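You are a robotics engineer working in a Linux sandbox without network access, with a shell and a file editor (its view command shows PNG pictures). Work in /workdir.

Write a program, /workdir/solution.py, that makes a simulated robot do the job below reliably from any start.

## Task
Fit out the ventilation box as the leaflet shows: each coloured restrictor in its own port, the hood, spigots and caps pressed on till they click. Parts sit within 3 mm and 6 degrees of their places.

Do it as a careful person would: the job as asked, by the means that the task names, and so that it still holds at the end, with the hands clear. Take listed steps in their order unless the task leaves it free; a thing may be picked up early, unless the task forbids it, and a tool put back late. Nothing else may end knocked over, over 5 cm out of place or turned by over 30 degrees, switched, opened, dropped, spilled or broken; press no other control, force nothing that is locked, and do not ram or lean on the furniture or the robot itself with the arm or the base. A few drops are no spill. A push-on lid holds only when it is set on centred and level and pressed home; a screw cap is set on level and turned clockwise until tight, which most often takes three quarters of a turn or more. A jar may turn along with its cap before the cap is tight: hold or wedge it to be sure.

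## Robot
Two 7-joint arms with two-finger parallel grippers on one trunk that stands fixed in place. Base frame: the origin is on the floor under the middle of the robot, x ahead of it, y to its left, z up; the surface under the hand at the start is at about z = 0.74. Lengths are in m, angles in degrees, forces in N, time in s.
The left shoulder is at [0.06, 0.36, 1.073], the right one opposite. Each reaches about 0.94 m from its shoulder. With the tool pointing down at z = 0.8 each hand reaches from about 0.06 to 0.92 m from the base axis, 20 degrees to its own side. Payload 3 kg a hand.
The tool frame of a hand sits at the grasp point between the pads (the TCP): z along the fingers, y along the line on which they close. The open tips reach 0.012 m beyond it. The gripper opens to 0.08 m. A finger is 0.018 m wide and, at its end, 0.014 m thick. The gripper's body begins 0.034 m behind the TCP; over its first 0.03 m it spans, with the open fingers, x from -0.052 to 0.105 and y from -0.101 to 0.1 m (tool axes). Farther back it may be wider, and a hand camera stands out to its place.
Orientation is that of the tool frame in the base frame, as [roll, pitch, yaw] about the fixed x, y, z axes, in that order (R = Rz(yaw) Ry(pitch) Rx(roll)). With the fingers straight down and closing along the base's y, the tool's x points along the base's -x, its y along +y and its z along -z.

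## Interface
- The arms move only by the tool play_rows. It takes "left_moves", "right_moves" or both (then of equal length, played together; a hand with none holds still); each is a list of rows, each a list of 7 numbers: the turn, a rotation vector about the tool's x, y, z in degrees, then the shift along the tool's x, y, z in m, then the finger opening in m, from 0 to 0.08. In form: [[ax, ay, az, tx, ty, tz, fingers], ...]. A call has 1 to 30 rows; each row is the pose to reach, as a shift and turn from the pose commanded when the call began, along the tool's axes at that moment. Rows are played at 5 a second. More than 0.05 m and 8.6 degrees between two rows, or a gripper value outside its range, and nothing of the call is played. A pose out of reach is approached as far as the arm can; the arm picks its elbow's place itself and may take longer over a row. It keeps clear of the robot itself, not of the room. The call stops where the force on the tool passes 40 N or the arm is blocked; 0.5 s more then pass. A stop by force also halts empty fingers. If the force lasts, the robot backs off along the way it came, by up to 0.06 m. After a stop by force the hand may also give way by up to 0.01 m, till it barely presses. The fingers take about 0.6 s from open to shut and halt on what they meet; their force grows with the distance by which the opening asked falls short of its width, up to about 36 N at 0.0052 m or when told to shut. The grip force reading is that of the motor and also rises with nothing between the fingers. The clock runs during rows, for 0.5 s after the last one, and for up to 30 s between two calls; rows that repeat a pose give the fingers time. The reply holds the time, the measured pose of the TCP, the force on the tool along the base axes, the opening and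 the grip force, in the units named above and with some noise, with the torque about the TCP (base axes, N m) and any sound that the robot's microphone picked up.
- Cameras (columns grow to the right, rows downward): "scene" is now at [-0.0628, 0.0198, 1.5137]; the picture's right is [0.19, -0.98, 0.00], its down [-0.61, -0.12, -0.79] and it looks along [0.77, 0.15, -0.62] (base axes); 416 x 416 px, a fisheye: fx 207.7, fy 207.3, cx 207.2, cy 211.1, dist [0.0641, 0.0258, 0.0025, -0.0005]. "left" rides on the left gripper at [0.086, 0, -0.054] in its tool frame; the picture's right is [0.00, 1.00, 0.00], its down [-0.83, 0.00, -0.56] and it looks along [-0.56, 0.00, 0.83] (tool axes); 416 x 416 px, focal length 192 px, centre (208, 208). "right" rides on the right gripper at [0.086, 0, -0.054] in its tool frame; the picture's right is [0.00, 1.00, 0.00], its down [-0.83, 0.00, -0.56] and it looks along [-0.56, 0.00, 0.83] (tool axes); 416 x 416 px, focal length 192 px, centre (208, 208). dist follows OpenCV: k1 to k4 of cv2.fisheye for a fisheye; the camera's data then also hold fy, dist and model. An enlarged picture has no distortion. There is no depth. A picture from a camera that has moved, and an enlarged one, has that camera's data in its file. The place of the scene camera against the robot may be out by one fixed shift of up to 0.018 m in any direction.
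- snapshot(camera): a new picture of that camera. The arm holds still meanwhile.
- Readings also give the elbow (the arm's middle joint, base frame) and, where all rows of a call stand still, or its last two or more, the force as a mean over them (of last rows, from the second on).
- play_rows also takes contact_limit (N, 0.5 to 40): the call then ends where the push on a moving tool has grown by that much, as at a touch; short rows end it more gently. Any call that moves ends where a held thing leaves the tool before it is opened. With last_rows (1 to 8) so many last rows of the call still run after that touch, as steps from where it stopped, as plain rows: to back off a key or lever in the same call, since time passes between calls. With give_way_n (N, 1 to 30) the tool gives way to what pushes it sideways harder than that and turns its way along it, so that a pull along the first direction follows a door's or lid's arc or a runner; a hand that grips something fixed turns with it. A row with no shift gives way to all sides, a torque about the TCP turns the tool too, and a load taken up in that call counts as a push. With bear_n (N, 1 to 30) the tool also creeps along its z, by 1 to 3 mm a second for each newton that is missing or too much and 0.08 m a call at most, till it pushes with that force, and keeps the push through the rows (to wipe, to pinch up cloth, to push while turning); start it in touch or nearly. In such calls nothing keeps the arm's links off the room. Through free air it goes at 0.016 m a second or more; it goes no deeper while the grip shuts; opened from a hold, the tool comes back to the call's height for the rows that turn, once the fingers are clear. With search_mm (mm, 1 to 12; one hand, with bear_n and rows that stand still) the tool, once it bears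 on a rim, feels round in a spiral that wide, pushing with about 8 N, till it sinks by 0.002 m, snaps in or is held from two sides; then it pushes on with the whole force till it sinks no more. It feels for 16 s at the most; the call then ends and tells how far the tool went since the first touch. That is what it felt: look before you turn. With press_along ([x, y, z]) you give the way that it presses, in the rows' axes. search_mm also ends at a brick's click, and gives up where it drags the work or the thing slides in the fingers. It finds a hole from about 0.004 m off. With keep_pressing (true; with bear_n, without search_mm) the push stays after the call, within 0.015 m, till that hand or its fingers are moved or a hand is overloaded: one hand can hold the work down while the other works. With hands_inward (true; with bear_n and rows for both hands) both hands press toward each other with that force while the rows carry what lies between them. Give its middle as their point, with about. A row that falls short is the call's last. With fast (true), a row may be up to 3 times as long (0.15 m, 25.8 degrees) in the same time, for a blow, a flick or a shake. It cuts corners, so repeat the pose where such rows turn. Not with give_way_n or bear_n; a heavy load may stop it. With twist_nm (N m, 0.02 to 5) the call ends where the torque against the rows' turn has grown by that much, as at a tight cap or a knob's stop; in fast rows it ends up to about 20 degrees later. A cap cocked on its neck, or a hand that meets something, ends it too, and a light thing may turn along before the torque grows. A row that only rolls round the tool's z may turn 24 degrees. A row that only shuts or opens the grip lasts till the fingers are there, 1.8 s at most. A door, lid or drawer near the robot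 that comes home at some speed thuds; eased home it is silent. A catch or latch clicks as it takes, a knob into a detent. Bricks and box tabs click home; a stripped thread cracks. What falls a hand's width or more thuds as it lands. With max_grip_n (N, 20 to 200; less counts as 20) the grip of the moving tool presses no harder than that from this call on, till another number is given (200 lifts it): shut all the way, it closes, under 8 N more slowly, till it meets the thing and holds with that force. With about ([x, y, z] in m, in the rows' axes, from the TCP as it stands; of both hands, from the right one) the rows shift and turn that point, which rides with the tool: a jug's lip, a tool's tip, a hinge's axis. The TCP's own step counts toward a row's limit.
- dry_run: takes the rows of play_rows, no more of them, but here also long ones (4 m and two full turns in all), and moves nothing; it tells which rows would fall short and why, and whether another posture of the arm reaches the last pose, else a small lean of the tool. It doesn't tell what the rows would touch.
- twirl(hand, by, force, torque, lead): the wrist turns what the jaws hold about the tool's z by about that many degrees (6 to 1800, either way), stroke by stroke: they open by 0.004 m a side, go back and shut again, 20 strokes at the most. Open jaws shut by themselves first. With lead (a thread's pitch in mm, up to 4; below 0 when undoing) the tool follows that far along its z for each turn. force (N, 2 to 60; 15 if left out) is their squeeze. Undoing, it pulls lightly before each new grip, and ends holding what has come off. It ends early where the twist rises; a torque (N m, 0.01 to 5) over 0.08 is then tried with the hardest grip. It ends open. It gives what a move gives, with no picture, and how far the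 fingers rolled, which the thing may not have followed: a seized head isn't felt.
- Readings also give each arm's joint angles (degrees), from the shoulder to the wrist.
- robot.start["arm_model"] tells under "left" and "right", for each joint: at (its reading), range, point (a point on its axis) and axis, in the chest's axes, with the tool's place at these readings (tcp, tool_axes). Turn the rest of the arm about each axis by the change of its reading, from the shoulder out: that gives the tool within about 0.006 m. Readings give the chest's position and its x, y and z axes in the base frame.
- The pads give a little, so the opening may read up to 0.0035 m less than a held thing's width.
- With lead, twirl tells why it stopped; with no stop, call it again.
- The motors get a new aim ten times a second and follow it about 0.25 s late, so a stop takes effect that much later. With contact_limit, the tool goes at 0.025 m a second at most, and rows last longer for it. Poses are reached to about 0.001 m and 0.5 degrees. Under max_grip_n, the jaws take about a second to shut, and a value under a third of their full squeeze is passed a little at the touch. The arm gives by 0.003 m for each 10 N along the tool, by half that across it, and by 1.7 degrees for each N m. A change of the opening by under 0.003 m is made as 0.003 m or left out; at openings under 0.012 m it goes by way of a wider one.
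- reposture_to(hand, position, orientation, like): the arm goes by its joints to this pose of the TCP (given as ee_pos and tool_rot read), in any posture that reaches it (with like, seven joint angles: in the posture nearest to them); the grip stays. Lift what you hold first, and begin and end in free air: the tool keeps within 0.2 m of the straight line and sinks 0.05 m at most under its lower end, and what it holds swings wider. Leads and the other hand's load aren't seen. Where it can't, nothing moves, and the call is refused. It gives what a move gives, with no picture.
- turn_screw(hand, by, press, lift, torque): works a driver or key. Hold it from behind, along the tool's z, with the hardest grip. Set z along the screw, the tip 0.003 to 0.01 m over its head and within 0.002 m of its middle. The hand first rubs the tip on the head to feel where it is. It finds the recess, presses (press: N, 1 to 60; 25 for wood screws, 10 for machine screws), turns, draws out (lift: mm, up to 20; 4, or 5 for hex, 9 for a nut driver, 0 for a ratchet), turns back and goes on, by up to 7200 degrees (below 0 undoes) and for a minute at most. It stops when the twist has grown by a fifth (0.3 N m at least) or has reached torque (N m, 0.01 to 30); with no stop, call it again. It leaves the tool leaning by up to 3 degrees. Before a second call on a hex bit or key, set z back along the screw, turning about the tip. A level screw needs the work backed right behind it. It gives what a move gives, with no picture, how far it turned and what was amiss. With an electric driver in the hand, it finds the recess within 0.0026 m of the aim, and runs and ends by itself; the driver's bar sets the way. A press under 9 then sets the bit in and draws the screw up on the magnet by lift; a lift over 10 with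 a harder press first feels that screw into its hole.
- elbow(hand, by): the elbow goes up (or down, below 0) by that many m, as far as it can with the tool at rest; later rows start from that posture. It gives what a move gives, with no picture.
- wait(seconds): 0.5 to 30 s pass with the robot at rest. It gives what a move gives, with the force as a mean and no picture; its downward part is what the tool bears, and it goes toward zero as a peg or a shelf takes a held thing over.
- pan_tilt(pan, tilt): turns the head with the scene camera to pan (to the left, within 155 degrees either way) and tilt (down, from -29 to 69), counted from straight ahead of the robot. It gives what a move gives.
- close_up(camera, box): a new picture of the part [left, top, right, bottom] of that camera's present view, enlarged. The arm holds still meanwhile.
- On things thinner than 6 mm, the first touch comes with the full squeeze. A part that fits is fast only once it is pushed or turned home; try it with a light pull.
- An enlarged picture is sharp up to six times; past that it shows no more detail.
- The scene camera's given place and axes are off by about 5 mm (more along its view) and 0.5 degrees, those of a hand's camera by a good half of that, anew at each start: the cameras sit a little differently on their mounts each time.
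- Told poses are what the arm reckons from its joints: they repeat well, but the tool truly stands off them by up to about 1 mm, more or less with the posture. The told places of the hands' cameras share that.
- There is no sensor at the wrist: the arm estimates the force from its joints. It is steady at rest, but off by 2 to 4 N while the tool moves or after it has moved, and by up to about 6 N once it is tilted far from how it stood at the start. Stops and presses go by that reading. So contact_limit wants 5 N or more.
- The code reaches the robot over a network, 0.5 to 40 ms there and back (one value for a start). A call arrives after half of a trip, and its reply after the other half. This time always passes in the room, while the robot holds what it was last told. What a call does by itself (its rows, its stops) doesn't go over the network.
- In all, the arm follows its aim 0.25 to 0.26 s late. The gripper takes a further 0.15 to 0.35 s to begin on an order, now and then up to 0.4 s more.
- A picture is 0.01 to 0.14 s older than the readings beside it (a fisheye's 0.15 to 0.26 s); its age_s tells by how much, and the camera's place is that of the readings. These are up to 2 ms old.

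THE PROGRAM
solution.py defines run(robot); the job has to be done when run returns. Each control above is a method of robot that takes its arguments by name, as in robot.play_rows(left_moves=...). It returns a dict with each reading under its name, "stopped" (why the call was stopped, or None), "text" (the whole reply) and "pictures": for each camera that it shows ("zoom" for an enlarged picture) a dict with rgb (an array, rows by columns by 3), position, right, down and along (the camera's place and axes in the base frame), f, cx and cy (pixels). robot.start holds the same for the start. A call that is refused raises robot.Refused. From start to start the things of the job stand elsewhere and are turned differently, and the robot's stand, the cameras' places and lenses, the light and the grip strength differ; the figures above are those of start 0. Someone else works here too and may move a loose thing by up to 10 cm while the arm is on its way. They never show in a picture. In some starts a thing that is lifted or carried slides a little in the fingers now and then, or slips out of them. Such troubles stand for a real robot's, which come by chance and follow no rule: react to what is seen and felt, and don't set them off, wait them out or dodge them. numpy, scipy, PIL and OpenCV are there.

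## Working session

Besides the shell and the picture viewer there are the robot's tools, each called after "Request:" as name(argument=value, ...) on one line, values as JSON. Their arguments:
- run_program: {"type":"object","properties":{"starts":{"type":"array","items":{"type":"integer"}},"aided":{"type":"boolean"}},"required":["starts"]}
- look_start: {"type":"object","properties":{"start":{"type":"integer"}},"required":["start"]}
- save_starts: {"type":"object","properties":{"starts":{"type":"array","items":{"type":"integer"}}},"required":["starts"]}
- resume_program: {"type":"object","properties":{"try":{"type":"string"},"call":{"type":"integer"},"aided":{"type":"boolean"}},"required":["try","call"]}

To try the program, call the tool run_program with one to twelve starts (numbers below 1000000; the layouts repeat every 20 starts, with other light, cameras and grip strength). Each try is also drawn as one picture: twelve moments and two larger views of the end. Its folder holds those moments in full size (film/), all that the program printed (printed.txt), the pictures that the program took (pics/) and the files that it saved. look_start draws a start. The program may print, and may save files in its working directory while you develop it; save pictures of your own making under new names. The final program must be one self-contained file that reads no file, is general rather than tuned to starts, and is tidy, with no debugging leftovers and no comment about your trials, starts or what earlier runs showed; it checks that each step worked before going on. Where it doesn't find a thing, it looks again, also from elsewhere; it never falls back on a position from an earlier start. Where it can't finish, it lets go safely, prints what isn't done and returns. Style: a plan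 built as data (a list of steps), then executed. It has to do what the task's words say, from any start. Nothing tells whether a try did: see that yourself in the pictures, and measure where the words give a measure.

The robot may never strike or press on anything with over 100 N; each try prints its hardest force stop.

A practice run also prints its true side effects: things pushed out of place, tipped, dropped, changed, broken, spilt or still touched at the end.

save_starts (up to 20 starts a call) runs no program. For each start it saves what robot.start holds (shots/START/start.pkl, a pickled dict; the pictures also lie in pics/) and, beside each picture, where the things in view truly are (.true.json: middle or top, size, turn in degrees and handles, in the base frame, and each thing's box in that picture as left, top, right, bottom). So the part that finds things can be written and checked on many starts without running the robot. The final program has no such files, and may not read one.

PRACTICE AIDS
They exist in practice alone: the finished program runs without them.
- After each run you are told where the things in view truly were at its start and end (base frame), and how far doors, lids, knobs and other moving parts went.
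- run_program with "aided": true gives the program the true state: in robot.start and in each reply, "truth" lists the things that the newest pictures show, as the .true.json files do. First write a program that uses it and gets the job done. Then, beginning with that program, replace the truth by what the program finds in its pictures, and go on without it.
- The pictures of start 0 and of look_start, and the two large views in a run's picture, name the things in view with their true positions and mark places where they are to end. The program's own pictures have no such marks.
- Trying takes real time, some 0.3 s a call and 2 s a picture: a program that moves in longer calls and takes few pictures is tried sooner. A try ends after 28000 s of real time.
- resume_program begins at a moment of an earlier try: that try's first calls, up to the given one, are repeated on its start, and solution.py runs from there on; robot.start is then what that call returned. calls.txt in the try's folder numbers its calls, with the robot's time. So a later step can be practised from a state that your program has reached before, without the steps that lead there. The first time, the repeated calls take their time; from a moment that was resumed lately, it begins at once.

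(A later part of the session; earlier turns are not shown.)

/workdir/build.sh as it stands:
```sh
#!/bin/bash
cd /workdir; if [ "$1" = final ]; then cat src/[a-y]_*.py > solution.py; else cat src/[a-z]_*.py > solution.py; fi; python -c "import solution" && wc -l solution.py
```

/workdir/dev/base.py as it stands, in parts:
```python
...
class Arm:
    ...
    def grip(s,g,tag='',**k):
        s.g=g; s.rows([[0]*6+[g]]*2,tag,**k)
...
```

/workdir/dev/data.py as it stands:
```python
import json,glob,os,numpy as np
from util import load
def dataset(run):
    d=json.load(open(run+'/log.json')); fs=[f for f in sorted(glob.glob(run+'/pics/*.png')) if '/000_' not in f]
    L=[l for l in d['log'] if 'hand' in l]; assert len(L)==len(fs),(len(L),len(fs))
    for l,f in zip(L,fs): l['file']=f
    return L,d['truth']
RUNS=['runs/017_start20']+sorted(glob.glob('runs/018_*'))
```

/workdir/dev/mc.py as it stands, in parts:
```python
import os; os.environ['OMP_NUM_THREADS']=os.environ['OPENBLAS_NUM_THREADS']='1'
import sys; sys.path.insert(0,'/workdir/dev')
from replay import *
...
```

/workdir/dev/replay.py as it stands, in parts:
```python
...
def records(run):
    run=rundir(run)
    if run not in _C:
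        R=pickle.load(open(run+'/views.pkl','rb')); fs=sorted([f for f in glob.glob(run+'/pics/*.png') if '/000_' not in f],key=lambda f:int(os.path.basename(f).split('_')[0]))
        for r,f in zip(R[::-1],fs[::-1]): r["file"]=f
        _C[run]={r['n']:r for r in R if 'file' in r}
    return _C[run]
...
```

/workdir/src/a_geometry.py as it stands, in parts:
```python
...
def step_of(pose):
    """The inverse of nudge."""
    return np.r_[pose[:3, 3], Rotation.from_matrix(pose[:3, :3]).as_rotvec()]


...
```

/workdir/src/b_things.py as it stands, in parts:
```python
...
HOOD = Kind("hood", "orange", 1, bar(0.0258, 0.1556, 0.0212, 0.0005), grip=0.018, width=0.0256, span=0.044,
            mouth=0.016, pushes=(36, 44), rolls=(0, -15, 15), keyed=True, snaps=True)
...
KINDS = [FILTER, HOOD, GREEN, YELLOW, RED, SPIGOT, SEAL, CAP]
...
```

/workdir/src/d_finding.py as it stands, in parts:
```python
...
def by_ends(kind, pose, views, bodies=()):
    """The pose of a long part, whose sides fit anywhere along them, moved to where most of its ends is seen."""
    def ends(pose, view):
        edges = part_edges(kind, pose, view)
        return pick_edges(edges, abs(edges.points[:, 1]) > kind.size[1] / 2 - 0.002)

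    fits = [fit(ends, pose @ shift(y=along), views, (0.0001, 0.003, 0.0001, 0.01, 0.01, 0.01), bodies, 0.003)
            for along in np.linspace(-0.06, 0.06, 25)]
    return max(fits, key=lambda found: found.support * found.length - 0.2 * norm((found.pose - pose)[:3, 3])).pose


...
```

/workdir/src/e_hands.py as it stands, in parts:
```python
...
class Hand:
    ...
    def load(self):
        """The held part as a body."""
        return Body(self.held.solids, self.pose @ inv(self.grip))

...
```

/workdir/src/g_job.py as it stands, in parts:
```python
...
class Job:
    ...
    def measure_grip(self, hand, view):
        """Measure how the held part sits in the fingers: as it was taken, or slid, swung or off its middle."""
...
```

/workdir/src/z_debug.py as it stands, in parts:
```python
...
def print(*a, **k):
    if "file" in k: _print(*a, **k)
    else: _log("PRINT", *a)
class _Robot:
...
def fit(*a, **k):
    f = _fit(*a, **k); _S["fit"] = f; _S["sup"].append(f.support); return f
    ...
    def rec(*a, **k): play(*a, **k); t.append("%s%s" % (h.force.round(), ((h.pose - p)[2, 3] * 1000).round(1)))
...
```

```bash
cd /workdir && awk '/STEP #44/,/STEP .* green/' runs/045_start221/log.txt | cut -c1-170 | head -60; python dev/replay.py 045_start221 4 47 58 60 61 70 87 127 132
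```

```text
  91.1 STEP #44 hood slot
  91.1  #44 take left cost 1.3 lean 0 [656. 263. 749.] 
  95.6   #48 measure 0.99/0.34 [ 1.  -0.   0.1] slant 0 vs truth 
 102.8   #53 feel from [ 0.3 -0. ] to [ 0.1  0.1 -0.1] F [-0.3  0.4  0. ]
 104.1   closed 0.0252
 105.4   w 0.0252 twist 43 q [  2  32   7 120  -7  30   3]
 109.0   #58 grip 0.32,0.00,0.35 [ 0. -0.  0.  0.  0. -0.] w 0.0252 vs truth 
 109.0   #58 track 0.68/0.88 [ 0.3  0.2 -0.4 -0.   0.1 -0. ] z -0.5
 110.7   #60 grip 0.32,0.00,0.36 [ 0. -0.  0.  0.  0. -0.] w 0.0252 vs truth 
 110.7   #60 track 0.69/0.42 [ 0.1  0.2  0.  -0.1  0.1  0.1] z -0.5
 110.7   #61 grip 0.32,0.00,1.00 [ 0. -0.  0.  0.  0. -0.] w 0.0252 vs truth 
 113.9   #63 feel from [ 0.2 -0.1] to [ 0.5 -0.4 19.2] F [-0.1 -0.2  0.3]
 116.9   #67 grip 0.31,0.00,0.37 [ 0. -0.  0.  0.  0. -0.] w 0.0252 vs truth 
 116.9   #67 track 0.65/0.87 [ 0.2 -0.1 -0.2 -0.   0.1 -0.1] z -0.6
 118.5   #69 grip 0.33,0.00,0.37 [ 0. -0.  0.  0.  0. -0.] w 0.0252 vs truth 
 118.5   #69 track 0.64/0.43 [-0.2  0.2  0.1 -0.1  0.1  0.1] z -0.5
 118.5   #70 grip 0.32,0.00,0.82 [ 0. -0.  0.  0.  0. -0.] w 0.0252 vs truth 
 122.7   #73 feel from [0.3 0.2] to [ 0.4 -0.3 19. ] F [-0.4  0.7  1.3]
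 125.9   #76 feel from [-0.1 -0.2] to [ 0.3 -0.4 19.2] F [0.2 0.8 0.9]
 129.8   #80 feel from [0.1 0.2] to [ 0.2 -0.3 19. ] F [-0.1 -0.5  0. ]
 132.8   #84 grip 0.32,0.00,0.35 [ 0. -0.  0.  0.  0. -0.] w 0.0252 vs truth 
 132.8   #84 track 0.68/0.89 [-0.1 -0.3 -0.2 -0.1  0.1 -0.1] z -0.7
 134.4   #86 grip 0.32,0.00,0.35 [ 0. -0.  0.  0.  0. -0.] w 0.0252 vs truth 
 134.4   #86 track 0.65/0.43 [ 0.2  0.   0.2 -0.1  0.1  0.1] z -0.4
 134.4   #87 grip 0.31,0.00,0.71 [ 0. -0.  0.  0.  0. -0.] w 0.0252 vs truth 
 138.3   #90 feel from [0.1 0.4] to [ 0.4 -0.1 19. ] F [-1.   0.5 -0.5]
 144.3   #97 feel from [-0.3  0.3] to [-0.2 -0.5 19.3] F [-0.5  0.4 -0.2]
 148.9   #102 feel from [ 0.  -0.1] to [ 0.  -0.9 18.9] F [-1.2  1.3 -1.1]
 155.1   #109 feel from [-0.2 -0.3] to [ 0.3 -0.3 18.9] F [0.  1.  0.2]
 156.9 PRINT hood at slot: the hood does not go into its place
 165.7   #115 feel from [-0.1 -0.1] to [-0.   0.6  0.2] F [ 0.  -1.3 -1.1]
 167.4   #116 feel from [-0.   0.6] to [ 0.7 -0.5  3.7] F [-1.2  0.5 -1. ]
 169.9 STEP #118 hood slot
 169.9  #118 take left cost 0.6 lean 0 [746. 231. 749.] 
 173.5   #122 measure 0.33/0.34 [-1.6 -1.9  0.1] slant 0 vs truth 
 177.7   #125 measure 0.34/0.72 [-1.5 -1.3  0.2] slant 0 vs truth 
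 182.9   #127 measure 0.34/1.10 [-1.3 -1.  -0.2] slant 0 vs truth 
 188.4   #129 measure 0.34/1.48 [-1.3 -1.  -0.1] slant 0 vs truth 
 194.4   #131 measure 0.34/1.86 [-1.3 -0.4 -0.1] slant 0 vs truth 
 194.4   #132 discover ['hoo'] missing []
 194.4 PRINT hood at slot: the hood is not where it was
 194.4 STEP #132 hood slot
 194.4  #132 take left cost 0.6 lean 0 [745. 312. 749.] 
 201.2   #135 measure 0.85/0.34 [ 0.3 -0.   0.1] slant 0 vs truth 
 207.2   #139 feel from [-0.3 -0.2] to [-0.5  0.7 -0.4] F [-1.  -0.3 -0.1]
 209.0   closed 0.0255
 210.3   w 0.0255 twist -42 q [ -9  47  15  93 -16  43 -77]
 215.0   #144 grip 0.97,0.05,1.00 [-0.5  0.5 -0.1  0.   0.1 -0. ] w 0.0255 vs truth 
 215.0   #144 track 0.79/1.04 [-0.4 -0.3  0.3 -0.   0.1 -0.1] z -0.1
 216.6   #146 grip 1.00 [0.1 0.1 0.1 0.  0.3 0.1] w 0.0255 vs truth 
 216.6   #146 track 0.74/0.49 [ 0.   0.2  0.1 -0.   0.   0.1] z -0.0
 216.6   #147 grip 1.00 [-0.  -0.1  0.1  0.   0.  -0. ] w 0.0255 vs truth 
 220.1   #149 feel from [-0.2  0.2] to [-0.   0.1  4.5] F [0.5 0.5 0. ]
 224.4   #153 press True [-0  1  9]-0.2 [-1  1 18]-0.4 [-2  3 25]-1.7 [1 0 0]-1.7
 227.1 STEP #155 green restrictor lounge
```

View /tmp/a.png

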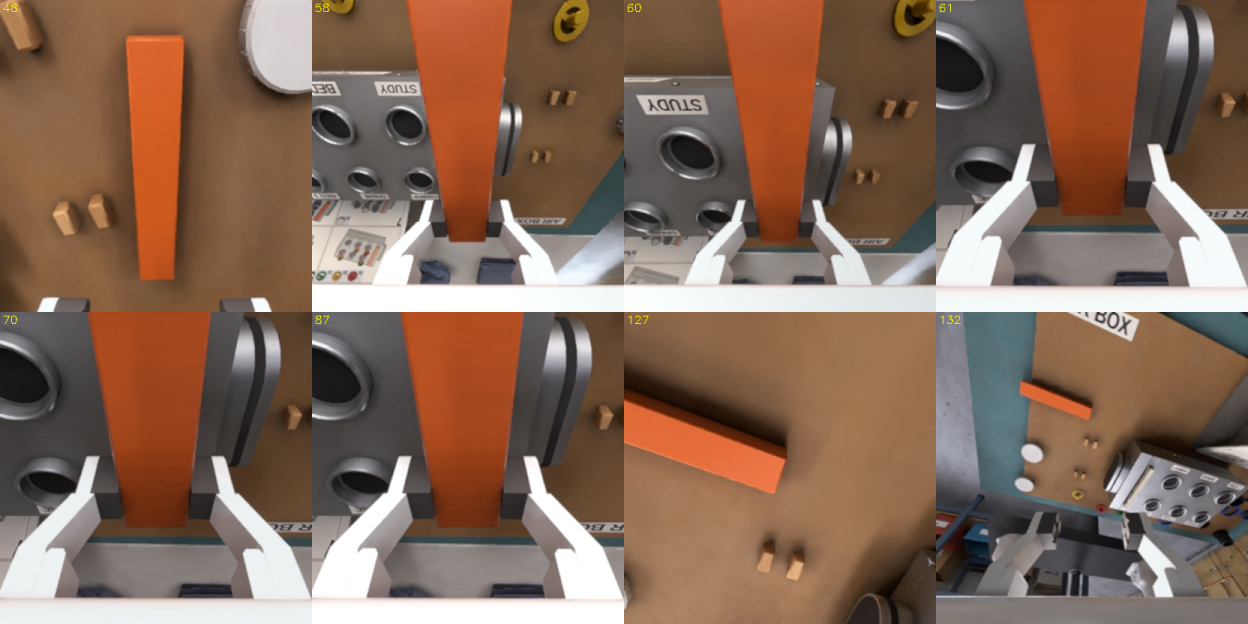

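```bash
cd /workdir && python - <<'E'
import sys; sys.path.insert(0,'/workdir/dev'); from ed import *
sub(D,"np.linspace(-0.06, 0.06, 25)","np.linspace(-0.09, 0.09, 37)")
E
./build.sh; cat dev/core.py | head -20; cat > /tmp/s.py <<'E'
import sys; sys.path.insert(0,'/workdir/dev')
from mc import *
np.set_printoptions(precision=1,suppress=True,linewidth=200)
def tryit(run,n,say=True):
    v,S,r=rec(run,n); J=Job(Rb); h=J.hands[r['hand']=='right']; h.pose=r['pose']; h.held=KINDS[r['held']]; h.grip=r['grip']; a=h.grip
    t=time.time(); J.measure_grip(h,v); f=fit(partial(part_edges,HOOD),h.load().pose,[v],(.0001,)*3+(.01,)*3,slide=.001)
    d=step_of(h.grip@inv(a))
    if say or norm(d[:3])>.003: print(run[-9:],n,'sup %.2f'%f.support,d[:3]*1000,np.degrees(d[3:]),'%.1fs'%(time.time()-t))
for n in (58,60,61,67,69,70): tryit('045_start221',n)
c=0
for run in sorted(glob.glob('/workdir/runs/045_*')+glob.glob('/workdir/runs/03[01]_*')):
    if '221' in run: continue
    for n,r in records(run).items():
        if r['held']==1 and r['by'] in('look_past_load','line_up'): tryit(run,n,False); c+=1
print(c)
E
python /tmp/s.py
```

```text
1732 solution.py
import glob,json,sys,os,time
sys.path.insert(0,'/workdir/dev')
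for _f in sorted(glob.glob('/workdir/src/[a-y]_*.py')): exec(compile(open(_f).read(),_f,'exec'))
from util import load, show
from data import dataset, RUNS
np.set_printoptions(precision=2,suppress=True,linewidth=170)
def tool_pose(l):
    T=shift(*l['pos']); T[:3,:3]=Rotation.from_euler('xyz',l['rot'],degrees=True).as_matrix(); return T
def views_of(run):
    L,T=dataset(run); cams={h:Camera() for h in('left','right')}
    for l in L: l['view']=View(load(l['file']),cams[l['hand']],Body(gripper(0.08)[:3],tool_pose(l)))
    for h in cams: cams[h].balance([l['view'] for l in L if l['hand']==h and l['tag']=='over'])
    return L,T,cams
def kind_of(t):
    n=t['name']
    for k in KINDS:
        if (k.name.split()[0] in n) if 'restr' in k.name else n.endswith(k.name): return k
def true_housing(T):
    t=[t for t in T if 'housing' in t['name']][0]; return shift(*t['centre'][:2],DECK)@turn(z=t['yaw'])
def true_pose(t):
_start221 58 sup 0.18 [0. 0. 0.] [0. 0. 0.] 0.6s
_start221 60 sup 0.95 [ -0.8 -73.5  -0. ] [ 0.3  0.  -1. ] 0.5s
_start221 61 sup 0.95 [ -0.6 -73.5  -0. ] [ 0.2  0.  -1. ] 0.5s
_start221 67 sup 0.95 [ -0.4 -81.6  -0. ] [ 0.2  0.  -0.9] 0.6s
_start221 69 sup 0.96 [ -0.9 -72.9   0.1] [ 0.2  0.  -0.9] 0.5s
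_start221 70 sup 0.94 [ -0.6 -73.2  -0.1] [ 0.1  0.  -0.8] 0.5s
_start162 57 sup 1.00 [-0.1 -4.6  0.2] [-0.1 -0.   0. ] 0.5s
_start162 58 sup 1.00 [-0.  -4.6  0.3] [ 0. -0. -0.] 0.6s
_start162 65 sup 1.00 [ 0.  -4.   0.1] [ 0.7 -0.  -0.1] 0.5s
_start162 67 sup 1.00 [-0.6 -4.6  0.1] [0.3 0.  0. ] 0.5s
_start162 68 sup 1.00 [-0.1 -4.   0.3] [ 0.2 -0.  -0. ] 0.5s
_start185 55 sup 0.98 [  0.2 -56.3   0.2] [ 0.5  0.  -0.5] 0.5s
_start185 57 sup 1.00 [ -0.2 -55.1   0.1] [0.3 0.  0. ] 0.5s
_start185 58 sup 0.96 [  0.  -49.4  -0. ] [ 0.2 -0.   0. ] 0.5s
_start185 64 sup 0.96 [  0.2 -55.5   0.1] [0.2 0.  0.1] 0.5s
_start185 66 sup 0.98 [ -0.1 -49.4   0. ] [ 0.1  0.  -0. ] 0.5s
_start185 67 sup 0.97 [ -0.1 -48.9   0. ] [0. 0. 0.] 0.5s
_start185 87 sup 0.96 [ -0.  -55.3   0.1] [0.1 0.  0.1] 0.5s
_start185 89 sup 0.99 [  0.5 -46.6  -0.1] [-0.1 -0.   0. ] 0.5s
_start185 90 sup 0.98 [  0.  -46.5  -0.1] [-0.1 -0.   0. ] 0.5s
111
```

Request:
run_program(starts=[232,233,234,235,236,237,238,239,240,241,242,243])

```text
start 232: the program ran to its end; ended at 636 s after 444 calls; force stops 0; side effects: none; picture: runs/046_start232/film.png
truly, at the start (base frame, m): air distribution housing middle [0.487, 0.039, 0.793], turned -88.0 degrees; pleated filter middle [0.472, 0.289, 0.785], turned -88.0 degrees; green flow restrictor middle [0.28, 0.106, 0.76], turned 175.0 degrees; yellow flow restrictor middle [0.545, -0.197, 0.76], turned -30.0 degrees; red flow restrictor middle [0.327, 0.274, 0.76], turned 152.0 degrees; yellow flow restrictor middle [0.321, 0.015, 0.76], turned -21.0 degrees; blue duct seal middle [0.445, -0.283, 0.754], turned -88.0 degrees; blue duct seal middle [0.448, -0.368, 0.754], turned -88.0 degrees; blue duct seal middle [0.535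, -0.279, 0.754], turned -88.0 degrees; blue duct seal middle [0.538, -0.364, 0.754], turned -88.0 degrees; orange filter hood middle [0.38, 0.454, 0.759], turned -26.0 degrees; black duct spigot middle [0.356, -0.14, 0.774], turned 1.0 degrees; black duct spigot middle [0.355, -0.286, 0.774], turned -88.0 degrees; black duct spigot middle [0.365, -0.389, 0.774], turned 19.0 degrees; black duct spigot middle [0.442, -0.198, 0.774], turned -88.0 degrees; white blanking cap middle [0.482, 0.403, 0.757], turned -158.0 degrees
truly, at the end (base frame, m): air distribution housing middle [0.487, 0.039, 0.793], turned -88.0 degrees; yellow flow restrictor middle [0.537, -0.093, 0.84], turned -86.0 degrees; yellow flow restrictor middle [0.445, -0.012, 0.84], turned -87.0 degrees; blue duct seal middle [0.536, -0.093, 0.848], turned -74.0 degrees; blue duct seal middle [0.442, 0.073, 0.848], turned 25.0 degrees; blue duct seal middle [0.53, 0.076, 0.848], turned -4.0 degrees; blue duct seal middle [0.445, -0.013, 0.848], turned 4.0 degrees; orange filter hood middle [0.483, 0.146, 0.84], turned -88.0 degrees; black duct spigot middle [0.445, -0.012, 0.854], turned 9.0 degrees; black duct spigot middle [0.537, -0.094, 0.854], turned -73.0 degrees; black duct spigot middle [0.53, 0.076, 0.854], turned 69.0 degrees; black duct spigot middle [0.442, 0.073, 0.854], turned -33.0 degrees; white blanking cap middle [0.533, -0.009, 0.837], turned 160.0 degrees; white blanking cap middle [0.449, -0.097, 0.837], turned -142.0 degrees
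done 16

start 233: the program ran to its end; ended at 660 s after 467 calls; force stops 0; side effects: none; picture: runs/046_start233/film.png
truly, at the start (base frame, m): air distribution housing middle [0.603, 0.078, 0.793], turned -90.0 degrees; pleated filter middle [0.599, 0.328, 0.785], turned -90.0 degrees; green flow restrictor middle [0.465, 0.405, 0.76], turned -80.0 degrees; yellow flow restrictor middle [0.418, -0.019, 0.76], turned -4.0 degrees; red flow restrictor middle [0.423, 0.049, 0.76], turned -93.0 degrees; yellow flow restrictor middle [0.417, 0.126, 0.76], turned -139.0 degrees; blue duct seal middle [0.546, -0.242, 0.754], turned -90.0 degrees; blue duct seal middle [0.508, -0.37, 0.754], turned -77.0 degrees; blue duct seal middle [0.662, -0.194, 0.754], turned -90.0 degrees; blue duct seal middle [0.647, -0.346, 0.754], turned 21.0 degrees; orange filter hood middle [0.596, 0.5, 0.759], turned 137.0 degrees; black duct spigot middle [0.456, -0.156, 0.774], turned -90.0 degrees; black duct spigot middle [0.456, -0.241, 0.774], turned -90.0 degrees; black duct spigot middle [0.413, -0.321, 0.774], turned -3.0 degrees; black duct spigot middle [0.546, -0.157, 0.774], turned -90.0 degrees; white blanking cap middle [0.415, 0.32, 0.757], turned 143.0 degrees
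truly, at the end (base frame, m): air distribution housing middle [0.603, 0.078, 0.793], turned -90.0 degrees; yellow flow restrictor middle [0.559, 0.029, 0.84], turned 90.0 degrees; blue duct seal middle [0.559, 0.112, 0.848], turned -49.0 degrees; blue duct seal middle [0.557, 0.028, 0.848], turned -31.0 degrees; blue duct seal middle [0.647, -0.056, 0.848], turned -68.0 degrees; orange filter hood middle [0.603, 0.185, 0.84], turned 89.0 degrees; black duct spigot middle [0.647, 0.113, 0.854], turned -75.0 degrees; black duct spigot middle [0.558, 0.028, 0.854], turned -65.0 degrees; black duct spigot middle [0.646, -0.057, 0.854], turned 24.0 degrees; black duct spigot middle [0.559, 0.113, 0.854], turned -105.0 degrees; white blanking cap middle [0.646, 0.028, 0.837], turned 139.0 degrees; white blanking cap middle [0.558, -0.057, 0.837], turned -83.0 degrees
done 16

start 234: the program ran to its end; ended at 654 s after 473 calls; force stops 0; side effects: none; picture: runs/046_start234/film.png
truly, at the start (base frame, m): air distribution housing middle [0.678, -0.025, 0.793], turned -88.0 degrees; pleated filter middle [0.666, 0.225, 0.785], turned -88.0 degrees; green flow restrictor middle [0.527, 0.026, 0.76], turned -88.0 degrees; yellow flow restrictor middle [0.541, -0.173, 0.76], turned -90.0 degrees; red flow restrictor middle [0.618, 0.371, 0.76], turned -78.0 degrees; yellow flow restrictor middle [0.489, -0.07, 0.76], turned -95.0 degrees; blue duct seal middle [0.632, -0.346, 0.754], turned -88.0 degrees; blue duct seal middle [0.635, -0.431, 0.754], turned -88.0 degrees; blue duct seal middle [0.722, -0.343, 0.754], turned -88.0 degrees; blue duct seal middle [0.749, -0.453, 0.754], turned -111.0 degrees; orange filter hood middle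 [0.616, 0.272, 0.759], turned -92.0 degrees; black duct spigot middle [0.54, -0.264, 0.774], turned -88.0 degrees; black duct spigot middle [0.542, -0.349, 0.774], turned -88.0 degrees; black duct spigot middle [0.545, -0.434, 0.774], turned -88.0 degrees; black duct spigot middle [0.683, -0.265, 0.774], turned 161.0 degrees; white blanking cap middle [0.502, 0.198, 0.757], turned 179.0 degrees
truly, at the end (base frame, m): air distribution housing middle [0.678, -0.025, 0.793], turned -88.0 degrees; yellow flow restrictor middle [0.635, -0.075, 0.84], turned -85.0 degrees; blue duct seal middle [0.725, -0.159, 0.848], turned -73.0 degrees; blue duct seal middle [0.637, -0.075, 0.848], turned -72.0 degrees; orange filter hood middle [0.675, 0.082, 0.84], turned -89.0 degrees; black duct spigot middle [0.636, -0.076, 0.854], turned -73.0 degrees; black duct spigot middle [0.726, -0.158, 0.854], turned -75.0 degrees; black duct spigot middle [0.721, 0.012, 0.854], turned -53.0 degrees; black duct spigot middle [0.633, 0.009, 0.854], turned -155.0 degrees; white blanking cap middle [0.724, -0.073, 0.837], turned -154.0 degrees; white blanking cap middle [0.638, -0.161, 0.837], turned 146.0 degrees
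done 16

start 235: the program ran to its end; ended at 696 s after 495 calls; force stops 0; side effects: none; picture: runs/046_start235/film.png
truly, at the start (base frame, m): air distribution housing middle [0.713, 0.252, 0.793], turned 3.0 degrees; pleated filter middle [0.593, 0.388, 0.785], turned -92.0 degrees; green flow restrictor middle [0.417, -0.043, 0.76], turned -27.0 degrees; yellow flow restrictor middle [0.656, 0.046, 0.76], turned -122.0 degrees; red flow restrictor middle [0.408, 0.212, 0.76], turned -175.0 degrees; yellow flow restrictor middle [0.403, 0.12, 0.76], turned 171.0 degrees; blue duct seal middle [0.611, -0.155, 0.754], turned -95.0 degrees; blue duct seal middle [0.524, -0.284, 0.754], turned 70.0 degrees; blue duct seal middle [0.548, 0.094, 0.754], turned -3.0 degrees; blue duct seal middle [0.623, -0.312, 0.754], turned -39.0 degrees; orange filter hood middle [0.669, 0.441, 0.759], turned 73.0 degrees; black duct spigot middle [0.534, -0.093, 0.774], turned 178.0 degrees; black duct spigot middle [0.433, -0.177, 0.774], turned -92.0 degrees; black duct spigot middle [0.399, -0.309, 0.773], turned 29.0 degrees; black duct spigot middle [0.55, -0.018, 0.774], turned -2.0 degrees; white blanking cap middle [0.525, 0.55, 0.757], turned 132.0 degrees
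truly, at the end (base frame, m): air distribution housing middle [0.697, 0.252, 0.793], turned 3.0 degrees; yellow flow restrictor middle [0.83, 0.301, 0.84], turned -178.0 degrees; blue duct seal middle [0.661, 0.295, 0.848], turned -62.0 degrees; blue duct seal middle [0.75, 0.211, 0.848], turned 86.0 degrees; blue duct seal middle [0.83, 0.302, 0.848], turned 179.0 degrees; blue duct seal middle [0.664, 0.207, 0.848], turned -49.0 degrees; orange filter hood middle [0.591, 0.248, 0.84], turned 3.0 degrees; black duct spigot middle [0.83, 0.302, 0.854], turned -142.0 degrees; black duct spigot middle [0.749, 0.21, 0.854], turned -51.0 degrees; black duct spigot middle [0.664, 0.207, 0.854], turned -48.0 degrees; black duct spigot middle [0.661, 0.295, 0.854], turned 28.0 degrees; white blanking cap middle [0.745, 0.298, 0.837], turned 132.0 degrees; white blanking cap middle [0.834, 0.214, 0.837], turned -161.0 degrees
done 16

start 236: the program ran to its end; ended at 683 s after 514 calls; force stops 0; side effects: none; picture: runs/046_start236/film.png
truly, at the start (base frame, m): air distribution housing middle [0.584, 0.15, 0.793], turned -92.0 degrees; pleated filter middle [0.586, 0.4, 0.785], turned -92.0 degrees; green flow restrictor middle [0.413, 0.229, 0.76], turned -7.0 degrees; yellow flow restrictor middle [0.597, -0.082, 0.76], turned -17.0 degrees; red flow restrictor middle [0.438, 0.284, 0.76], turned -92.0 degrees; yellow flow restrictor middle [0.414, 0.117, 0.76], turned -42.0 degrees; blue duct seal middle [0.435, -0.166, 0.754], turned 44.0 degrees; blue duct seal middle [0.518, -0.253, 0.754], turned -92.0 degrees; blue duct seal middle [0.61, -0.17, 0.754], turned -92.0 degrees; blue duct seal middle [0.625, -0.254, 0.754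], turned -44.0 degrees; orange filter hood middle [0.63, 0.535, 0.759], turned -158.0 degrees; black duct spigot middle [0.432, -0.081, 0.774], turned -92.0 degrees; black duct spigot middle [0.402, 0.011, 0.774], turned 110.0 degrees; black duct spigot middle [0.428, -0.25, 0.774], turned -92.0 degrees; black duct spigot middle [0.516, -0.076, 0.774], turned -20.0 degrees; white blanking cap middle [0.401, 0.41, 0.757], turned -162.0 degrees
truly, at the end (base frame, m): air distribution housing middle [0.584, 0.15, 0.793], turned -92.0 degrees; yellow flow restrictor middle [0.54, 0.101, 0.84], turned -92.0 degrees; blue duct seal middle [0.538, 0.102, 0.848], turned 62.0 degrees; blue duct seal middle [0.624, 0.014, 0.848], turned -78.0 degrees; orange filter hood middle [0.587, 0.257, 0.84], turned -92.0 degrees; black duct spigot middle [0.624, 0.014, 0.854], turned -97.0 degrees; black duct spigot middle [0.629, 0.184, 0.854], turned 125.0 degrees; black duct spigot middle [0.539, 0.102, 0.854], turned -66.0 degrees; black duct spigot middle [0.541, 0.187, 0.854], turned 31.0 degrees; white blanking cap middle [0.627, 0.099, 0.837], turned -154.0 degrees; white blanking cap middle [0.536, 0.017, 0.837], turned 48.0 degrees
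done 16

start 237: the program ran to its end; ended at 581 s after 432 calls; force stops 0; side effects: none; picture: runs/046_start237/film.png
truly, at the start (base frame, m): air distribution housing middle [0.615, 0.038, 0.793], turned -92.0 degrees; pleated filter middle [0.618, 0.288, 0.785], turned -92.0 degrees; green flow restrictor middle [0.463, 0.199, 0.76], turned -136.0 degrees; yellow flow restrictor middle [0.479, -0.069, 0.76], turned -9.0 degrees; red flow restrictor middle [0.407, -0.047, 0.76], turned 12.0 degrees; yellow flow restrictor middle [0.465, 0.023, 0.76], turned -92.0 degrees; blue duct seal middle [0.55, -0.28, 0.754], turned -92.0 degrees; blue duct seal middle [0.542, -0.395, 0.754], turned 91.0 degrees; blue duct seal middle [0.679, -0.257, 0.754], turned 179.0 degrees; blue duct seal middle [0.652, -0.419, 0.752], turned -28.0 degrees; orange filter hood middle [0.585, 0.439, 0.759], turned 7.0 degrees; black duct spigot middle [0.425, -0.19, 0.774], turned 164.0 degrees; black duct spigot middle [0.47, -0.284, 0.774], turned 18.0 degrees; black duct spigot middle [0.457, -0.362, 0.774], turned -92.0 degrees; black duct spigot middle [0.553, -0.195, 0.774], turned -92.0 degrees; white blanking cap middle [0.473, 0.37, 0.757], turned 30.0 degrees
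truly, at the end (base frame, m): air distribution housing middle [0.615, 0.038, 0.793], turned -92.0 degrees; yellow flow restrictor middle [0.57, -0.011, 0.84], turned -91.0 degrees; blue duct seal middle [0.655, -0.098, 0.848], turned 115.0 degrees; blue duct seal middle [0.572, 0.075, 0.848], turned -173.0 degrees; blue duct seal middle [0.569, -0.01, 0.848], turned 4.0 degrees; orange filter hood middle [0.619, 0.145, 0.84], turned 88.0 degrees; black duct spigot middle [0.66, 0.071, 0.854], turned 172.0 degrees; black duct spigot middle [0.655, -0.098, 0.854], turned 36.0 degrees; black duct spigot middle [0.57, -0.011, 0.854], turned -63.0 degrees; black duct spigot middle [0.572, 0.074, 0.854], turned -47.0 degrees; white blanking cap middle [0.567, -0.096, 0.837], turned -4.0 degrees; white blanking cap middle [0.658, -0.014, 0.837], turned -1.0 degrees
done 16

start 238: the program ran to its end; ended at 721 s after 514 calls; force stops 0; side effects: none; picture: runs/046_start238/film.png
truly, at the start (base frame, m): air distribution housing middle [0.588, 0.095, 0.793], turned -92.0 degrees; pleated filter middle [0.591, 0.345, 0.785], turned -92.0 degrees; green flow restrictor middle [0.394, 0.18, 0.76], turned 54.0 degrees; yellow flow restrictor middle [0.642, -0.134, 0.76], turned 172.0 degrees; red flow restrictor middle [0.451, 0.254, 0.76], turned 73.0 degrees; yellow flow restrictor middle [0.436, 0.026, 0.76], turned 31.0 degrees; blue duct seal middle [0.524, -0.223, 0.754], turned -92.0 degrees; blue duct seal middle [0.516, -0.335, 0.754], turned 21.0 degrees; blue duct seal middle [0.601, -0.214, 0.754], turned -11.0 degrees; blue duct seal middle [0.633, -0.311, 0.754], turned -63.0 degrees; orange filter hood middle [0.619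, 0.495, 0.759], turned -169.0 degrees; black duct spigot middle [0.438, -0.079, 0.774], turned 17.0 degrees; black duct spigot middle [0.414, -0.216, 0.774], turned 53.0 degrees; black duct spigot middle [0.38, -0.323, 0.774], turned -143.0 degrees; black duct spigot middle [0.526, -0.138, 0.774], turned -92.0 degrees; white blanking cap middle [0.451, 0.33, 0.757], turned -92.0 degrees
truly, at the end (base frame, m): air distribution housing middle [0.589, 0.095, 0.793], turned -92.0 degrees; yellow flow restrictor middle [0.543, 0.046, 0.84], turned -93.0 degrees; blue duct seal middle [0.546, 0.133, 0.848], turned 96.0 degrees; blue duct seal middle [0.543, 0.047, 0.848], turned 53.0 degrees; blue duct seal middle [0.628, -0.042, 0.848], turned 9.0 degrees; orange filter hood middle [0.592, 0.202, 0.84], turned -92.0 degrees; black duct spigot middle [0.546, 0.131, 0.854], turned -25.0 degrees; black duct spigot middle [0.634, 0.129, 0.854], turned 69.0 degrees; black duct spigot middle [0.628, -0.041, 0.854], turned -123.0 degrees; black duct spigot middle [0.543, 0.047, 0.854], turned -77.0 degrees; white blanking cap middle [0.631, 0.044, 0.837], turned -107.0 degrees; white blanking cap middle [0.54, -0.038, 0.837], turned 149.0 degrees
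done 16

start 239: the program ran to its end; ended at 573 s after 437 calls; force stops 0; side effects: none; picture: runs/046_start239/film.png
truly, at the start (base frame, m): air distribution housing middle [0.634, 0.016, 0.793], turned -88.0 degrees; pleated filter middle [0.622, 0.265, 0.785], turned -88.0 degrees; green flow restrictor middle [0.738, 0.249, 0.76], turned -143.0 degrees; yellow flow restrictor middle [0.458, -0.135, 0.76], turned -32.0 degrees; red flow restrictor middle [0.475, -0.006, 0.76], turned 94.0 degrees; yellow flow restrictor middle [0.432, -0.067, 0.76], turned -84.0 degrees; blue duct seal middle [0.587, -0.306, 0.754], turned -88.0 degrees; blue duct seal middle [0.585, -0.427, 0.754], turned 67.0 degrees; blue duct seal middle [0.713, -0.252, 0.754], turned 3.0 degrees; blue duct seal middle [0.712, -0.352, 0.754], turned -104.0 degrees; orange filter hood middle [0.565, 0.425, 0.759], turned 5.0 degrees; black duct spigot middle [0.495, -0.223, 0.774], turned -88.0 degrees; black duct spigot middle [0.497, -0.308, 0.774], turned -88.0 degrees; black duct spigot middle [0.479, -0.419, 0.774], turned -35.0 degrees; black duct spigot middle [0.585, -0.221, 0.774], turned -88.0 degrees; white blanking cap middle [0.432, 0.249, 0.757], turned -177.0 degrees
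truly, at the end (base frame, m): air distribution housing middle [0.634, 0.016, 0.793], turned -88.0 degrees; yellow flow restrictor middle [0.592, -0.035, 0.84], turned -89.0 degrees; blue duct seal middle [0.677, 0.052, 0.848], turned -73.0 degrees; blue duct seal middle [0.591, -0.036, 0.848], turned 113.0 degrees; blue duct seal middle [0.589, 0.05, 0.848], turned 6.0 degrees; blue duct seal middle [0.682, -0.118, 0.848], turned -87.0 degrees; orange filter hood middle [0.631, 0.123, 0.84], turned 92.0 degrees; black duct spigot middle [0.682, -0.118, 0.854], turned -83.0 degrees; black duct spigot middle [0.677, 0.052, 0.854], turned -60.0 degrees; black duct spigot middle [0.591, -0.036, 0.854], turned 9.0 degrees; black duct spigot middle [0.589, 0.049, 0.854], turned -33.0 degrees; white blanking cap middle [0.594, -0.121, 0.837], turned 167.0 degrees; white blanking cap middle [0.679, -0.033, 0.837], turned -114.0 degrees
done 16

start 240: the program ran to its end; ended at 648 s after 454 calls; force stops 0; side effects: none; picture: runs/046_start240/film.png
truly, at the start (base frame, m): air distribution housing middle [0.712, 0.119, 0.793], turned -91.0 degrees; pleated filter middle [0.71, 0.369, 0.785], turned -91.0 degrees; green flow restrictor middle [0.559, 0.193, 0.76], turned 100.0 degrees; yellow flow restrictor middle [0.512, 0.032, 0.76], turned 12.0 degrees; red flow restrictor middle [0.583, 0.022, 0.76], turned -1.0 degrees; yellow flow restrictor middle [0.561, 0.101, 0.76], turned -91.0 degrees; blue duct seal middle [0.653, -0.2, 0.754], turned -91.0 degrees; blue duct seal middle [0.652, -0.285, 0.754], turned -91.0 degrees; blue duct seal middle [0.743, -0.201, 0.754], turned -91.0 degrees; blue duct seal middle [0.746, -0.297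, 0.754], turned -101.0 degrees; orange filter hood middle [0.734, 0.501, 0.759], turned -121.0 degrees; black duct spigot middle [0.55, -0.059, 0.774], turned 158.0 degrees; black duct spigot middle [0.563, -0.199, 0.774], turned -91.0 degrees; black duct spigot middle [0.505, -0.312, 0.772], turned 130.0 degrees; black duct spigot middle [0.772, -0.109, 0.774], turned -63.0 degrees; white blanking cap middle [0.556, 0.337, 0.757], turned -100.0 degrees
truly, at the end (base frame, m): air distribution housing middle [0.712, 0.119, 0.793], turned -91.0 degrees; yellow flow restrictor middle [0.668, 0.07, 0.84], turned -90.0 degrees; blue duct seal middle [0.754, -0.016, 0.848], turned -46.0 degrees; blue duct seal middle [0.666, 0.07, 0.848], turned -68.0 degrees; blue duct seal middle [0.668, 0.155, 0.848], turned -54.0 degrees; orange filter hood middle [0.713, 0.226, 0.84], turned -91.0 degrees; black duct spigot middle [0.756, 0.154, 0.854], turned -178.0 degrees; black duct spigot middle [0.754, -0.016, 0.854], turned -86.0 degrees; black duct spigot middle [0.667, 0.07, 0.854], turned 164.0 degrees; black duct spigot middle [0.668, 0.155, 0.854], turned 117.0 degrees; white blanking cap middle [0.755, 0.069, 0.837], turned -116.0 degrees; white blanking cap middle [0.666, -0.015, 0.837], turned -159.0 degrees
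done 16

start 241: the program ran to its end; ended at 637 s after 453 calls; force stops 0; side effects: none; picture: runs/046_start241/film.png
truly, at the start (base frame, m): air distribution housing middle [0.632, -0.043, 0.793], turned -88.0 degrees; pleated filter middle [0.619, 0.207, 0.785], turned -88.0 degrees; green flow restrictor middle [0.444, 0.004, 0.76], turned 110.0 degrees; yellow flow restrictor middle [0.477, 0.184, 0.76], turned -112.0 degrees; red flow restrictor middle [0.435, 0.081, 0.76], turned 48.0 degrees; yellow flow restrictor middle [0.46, -0.092, 0.76], turned -177.0 degrees; blue duct seal middle [0.464, -0.189, 0.754], turned 158.0 degrees; blue duct seal middle [0.596, -0.377, 0.754], turned 164.0 degrees; blue duct seal middle [0.677, -0.362, 0.754], turned -88.0 degrees; blue duct seal middle [0.604, -0.464, 0.754], turned 91.0 degrees; orange filter hood middle [0.658, 0.263, 0.759], turned 78.0 degrees; black duct spigot middle [0.53, -0.275, 0.774], turned -3.0 degrees; black duct spigot middle [0.712, -0.457, 0.774], turned -170.0 degrees; black duct spigot middle [0.463, -0.467, 0.774], turned -76.0 degrees; black duct spigot middle [0.662, -0.283, 0.774], turned -15.0 degrees; white blanking cap middle [0.468, 0.358, 0.757], turned -149.0 degrees
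truly, at the end (base frame, m): air distribution housing middle [0.632, -0.043, 0.793], turned -88.0 degrees; yellow flow restrictor middle [0.59, -0.095, 0.84], turned -88.0 degrees; blue duct seal middle [0.68, -0.176, 0.848], turned -176.0 degrees; blue duct seal middle [0.589, -0.094, 0.848], turned -64.0 degrees; blue duct seal middle [0.587, -0.009, 0.848], turned 132.0 degrees; orange filter hood middle [0.629, 0.064, 0.84], turned 91.0 degrees; black duct spigot middle [0.59, -0.094, 0.854], turned 16.0 degrees; black duct spigot middle [0.68, -0.176, 0.854], turned -143.0 degrees; black duct spigot middle [0.675, -0.007, 0.854], turned -32.0 degrees; black duct spigot middle [0.587, -0.009, 0.854], turned 25.0 degrees; white blanking cap middle [0.592, -0.179, 0.837], turned -180.0 degrees; white blanking cap middle [0.678, -0.091, 0.837], turned -1.0 degrees
done 16

start 242: the program ran to its end; ended at 592 s after 439 calls; force stops 0; side effects: none; picture: runs/046_start242/film.png
truly, at the start (base frame, m): air distribution housing middle [0.612, 0.183, 0.793], turned -90.0 degrees; pleated filter middle [0.605, 0.432, 0.785], turned -90.0 degrees; green flow restrictor middle [0.455, 0.177, 0.76], turned -10.0 degrees; yellow flow restrictor middle [0.658, -0.027, 0.76], turned 92.0 degrees; red flow restrictor middle [0.435, 0.288, 0.76], turned -73.0 degrees; yellow flow restrictor middle [0.415, 0.104, 0.76], turned 89.0 degrees; blue duct seal middle [0.542, -0.17, 0.754], turned 94.0 degrees; blue duct seal middle [0.55, -0.256, 0.754], turned 11.0 degrees; blue duct seal middle [0.634, -0.118, 0.754], turned 179.0 degrees; blue duct seal middle [0.642, -0.266, 0.754], turned 69.0 degrees; orange filter hood middle [0.601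, 0.527, 0.759], turned 77.0 degrees; black duct spigot middle [0.42, -0.001, 0.774], turned -23.0 degrees; black duct spigot middle [0.468, -0.138, 0.774], turned -90.0 degrees; black duct spigot middle [0.459, -0.21, 0.774], turned 89.0 degrees; black duct spigot middle [0.558, -0.053, 0.774], turned -90.0 degrees; white blanking cap middle [0.47, 0.364, 0.757], turned 95.0 degrees
truly, at the end (base frame, m): air distribution housing middle [0.612, 0.183, 0.793], turned -90.0 degrees; blue duct seal middle [0.567, 0.132, 0.848], turned 93.0 degrees; blue duct seal middle [0.655, 0.048, 0.848], turned -170.0 degrees; orange filter hood middle [0.611, 0.29, 0.84], turned 90.0 degrees; black duct spigot middle [0.656, 0.218, 0.854], turned 3.0 degrees; black duct spigot middle [0.656, 0.048, 0.854], turned -85.0 degrees; black duct spigot middle [0.568, 0.132, 0.854], turned 112.0 degrees; black duct spigot middle [0.568, 0.217, 0.854], turned -104.0 degrees; white blanking cap middle [0.568, 0.047, 0.837], turned 59.0 degrees; white blanking cap middle [0.656, 0.133, 0.837], turned 67.0 degrees
done 16

start 243: the program ran to its end; ended at 684 s after 489 calls; force stops 0; side effects: none; picture: runs/046_start243/film.png
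truly, at the start (base frame, m): air distribution housing middle [0.782, 0.245, 0.793], turned -175.0 degrees; pleated filter middle [0.651, 0.378, 0.785], turned -89.0 degrees; green flow restrictor middle [0.495, 0.257, 0.76], turned -84.0 degrees; yellow flow restrictor middle [0.473, 0.105, 0.76], turned -168.0 degrees; red flow restrictor middle [0.665, 0.511, 0.76], turned 17.0 degrees; yellow flow restrictor middle [0.476, 0.177, 0.76], turned -106.0 degrees; blue duct seal middle [0.503, 0.012, 0.754], turned -82.0 degrees; blue duct seal middle [0.579, -0.333, 0.752], turned 108.0 degrees; blue duct seal middle [0.686, 0.024, 0.754], turned 173.0 degrees; blue duct seal middle [0.735, -0.299, 0.754], turned -71.0 degrees; orange filter hood middle [0.554, 0.449, 0.759], turned 120.0 degrees; black duct spigot middle [0.499, -0.11, 0.774], turned -124.0 degrees; black duct spigot middle [0.524, -0.195, 0.774], turned -89.0 degrees; black duct spigot middle [0.476, -0.284, 0.774], turned -6.0 degrees; black duct spigot middle [0.666, -0.093, 0.774], turned -92.0 degrees; white blanking cap middle [0.512, 0.354, 0.757], turned -89.0 degrees
truly, at the end (base frame, m): air distribution housing middle [0.746, 0.256, 0.793], turned -174.0 degrees; blue duct seal middle [0.786, 0.216, 0.848], turned -45.0 degrees; blue duct seal middle [0.693, 0.295, 0.848], turned 40.0 degrees; blue duct seal middle [0.616, 0.199, 0.848], turned -179.0 degrees; orange filter hood middle [0.853, 0.267, 0.84], turned -174.0 degrees; black duct spigot middle [0.616, 0.199, 0.854], turned -92.0 degrees; black duct spigot middle [0.692, 0.295, 0.854], turned -39.0 degrees; black duct spigot middle [0.777, 0.304, 0.854], turned 40.0 degrees; black duct spigot middle [0.785, 0.216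, 0.854], turned -39.0 degrees; white blanking cap middle [0.701, 0.208, 0.837], turned -160.0 degrees; white blanking cap middle [0.607, 0.287, 0.837], turned -68.0 degrees
done 16
```

```bash
cd /workdir && python dev/summ.py 046 1200
```

```text
== 046_start232 #106 yellow at bed 1: the fingers did not close on the yellow; #117 yellow at bed 1: the yellow is not where it was; 636.1 END cpu 90 done 16 
== 046_start233 #145 bar 5; yellow bed 2#120 feels 3; #224 None stopped row 3 (right hand): the held thing left the too; #224 spigot at bed 1: the spigot slipped out of the fingers; #255 elbow; #311 thud stopped row 4 (right hand): the held thing left the too; #311 seal at lounge: the seal slipped out of the fingers; #355 sits  0.12/0.12 F; #363 pushed 0.8 lean 0 yaw -41 twist -67 [   3   32   28  101  -18   52 -101]; seal bed 1#333 feels 3; #449 grip 0.64,0.87 [0.2 0.4 2.8 0.1 0.4 0. ]; 659.8 END cpu 82 done 16 
== 046_start234 #29 filter at slot: the filter is not where it was; filter slot#29 feels 4; #179 elbow; #322 None stopped row 5 (right hand): the held thing left the too; #322 seal at lounge: the seal slipped out of the fingers; #403 grip 0.23,0.31,0.89 [ 1.6 -1.8 -0.8 -3.3 9.9 0.4]; 653.6 END cpu 95 done 16 
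== 046_start235 nearer 14.4 -> -0.7 [-15.5   0.3  -0.2   0.; #282 grip 0.49,0.50,0.53 [ 0.2 -0.4 0.1 0.1 0. -0.1]; #301 elbow; #324 sits  0.01/0.15 F; #333 pushed 1.6 lean 0 yaw -178 twist 54 [-11  21  18 114  -9  46  15]; seal lounge#297 feels 3; seal study#384 feels 5; 695.5 END cpu 101 done 16 
== 046_start236 #166 bar 4; #177 bar -7; yellow bed 2#124 feels 6; #218 bar -9; red study#188 feels 3; spigot lounge#229 feels 3; #410 seal at study: the fingers did not close on the seal; #418 seal at study: the seal is not where it was; #446 elbow; 682.6 END cpu 90 done 16 
== 046_start237 581.0 END cpu 87 done 16 
== 046_start238 #169 elbow; yellow bed 2#120 feels 5; #361 None stopped row 5 (right hand): the held thing left the too; #361 seal at bed 2: the seal slipped out of the fingers; #362 sits  0.00/0.00 F; #370 pushed -2.1 lean 0 yaw 118 twist 16 [  4  18  30 121 -13  44 -20]; #371 sits  0.00/0.14 F; #379 pushed -1.2 lean 0 yaw 28 twist -74 [  -8   20   42  121  -19   45 -106]; #380 sits  0.00/0.14 F; #380 seal at bed 2: the seal has left its place; #429 sits  0.08/0.15 F; #437 pushed 0.7 lean 0 yaw -52 twist -38 [ 57  35 -14  92  10  54 -89]; seal study#404 feels 3; 720.5 END cpu 105 done 16 
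== 046_start239 #279 elbow; 572.8 END cpu 74 done 16 
== 046_start240 #175 None stopped row 4 (left hand): the held thing left the tool; #175 spigot at lounge: the spigot slipped out of the fingers; spigot study#267 feels 5; 648.4 END cpu 95 done 16 
== 046_start241 #35 filter at slot: the filter is not where it was; #47 grip 0.41,0.36,0.44 [ 0.3 -0.6 -0.1 0. -0.2 -0.4]; #49 grip 0.32,0.34,0.41 [-0. 0. -0. -0. 0. 0.]; #370 elbow; 637.2 END cpu 97 done 16 
== 046_start242 592.5 END cpu 89 done 16 
== 046_start243 #67 grip 0.59,0.14,0.94 [ 1.4 -0.1 4.3 0. -2.6 -0. ]; #140 None stopped row 10 (left hand): the held thing left the too; #140 yellow at bed 2: the yellow slipped out of the fingers; #248 grip 0.63,0.76,0.75 [0.2 0.1 0.1 0. 0. 0. ]; #361 None stopped row 4 (left hand): the held thing left the tool; #361 seal at bed 2: the seal slipped out of the fingers; seal bed 2#329 feels 4; seal study#385 feels 5; 683.5 END cpu 108 done 16 
```

```bash
cd /workdir && awk '/STEP #2[0-9] filter/,/STEP .* hood/' runs/046_start241/log.txt | cut -c1-150 | head -30; grep " bar " runs/046_start236/log.txt; SC=.7 python dev/replay.py 046_start241 4 39 47 49 50 046_start236:166 046_start236:177 046_start236:188 046_start236:218
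```

```text
  36.0 STEP #22 filter slot
  36.0  #22 take left cost 0.4 lean 0 [617. 181. 757.] 
  71.5   #25 measure 0.43/0.37 [  5.1 -11.9  -3. ] slant 32 vs truth 
  76.5   #28 measure 0.39/0.77 [-2.1 -8.4  3.2] slant 29 vs truth 
  82.4   #30 measure 0.46/1.05 [ 1.8 -9.3  3.3] slant 29 vs truth 
  88.8   #32 measure 0.32/1.52 [ 0.5 -8.4  3.6] slant 28 vs truth 
  95.9   #34 measure 0.49/1.84 [ 2.6  1.3 -1.3] slant 20 vs truth 
  95.9   #35 discover ['fil'] missing []
  95.9 PRINT filter at slot: the filter is not where it was
  95.9 STEP #35 filter slot
  95.9  #35 take left cost 1.5 lean 0 [618. 206. 749.] 
 109.6   #38 measure 0.84/0.30 [0.2 0.2 0.1] slant 0 vs truth 
 115.6   #42 feel from [ 0.5 -0.2] to [-0.   0.4  0.4] F [0.1 0.6 1.1]
 117.1   closed 0.0114
 118.4   w 0.0114 twist -118 q [ -13   28   28  121  -21   36 -149]
 121.3   #47 grip 0.41,0.36,0.44 [ 0.3 -0.6 -0.1  0.  -0.2 -0.4] w 0.0114 vs truth 
 121.3   #47 track 0.77/1.24 [-0.8 -0.1  0.4 -0.  -0.  -0.1] z 0.4
 122.5   #49 grip 0.32,0.34,0.41 [-0.  0. -0. -0.  0.  0.] w 0.0114 vs truth 
 122.5   #49 track 0.79/0.93 [ 0.   0.3 -0.3 -0.  -0.  -0. ] z 0.1
 122.5   #50 grip 0.47,0.46,0.62 [ 0.4 -0.2  0.  -0.1 -0.1 -0.1] w 0.0114 vs truth 
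 129.7   #56 feel from [-0.2  0.2] to [-0.1 -0.4  0.2] F [0.1 1.5 1.5]
 132.4   #59 sits 0.86/0.24 [ 0.4 -0.6  0.1  0.1  0.2 -0.3] True vs truth  
 132.4 STEP #59 hood slot
 160.6   #98 bar 0
 189.6   #124 bar 1
 237.3   #166 bar 4
 251.5   #177 bar -7
 265.4   #188 bar 0
 303.4   #218 bar -9
 317.8   #229 bar -1
```

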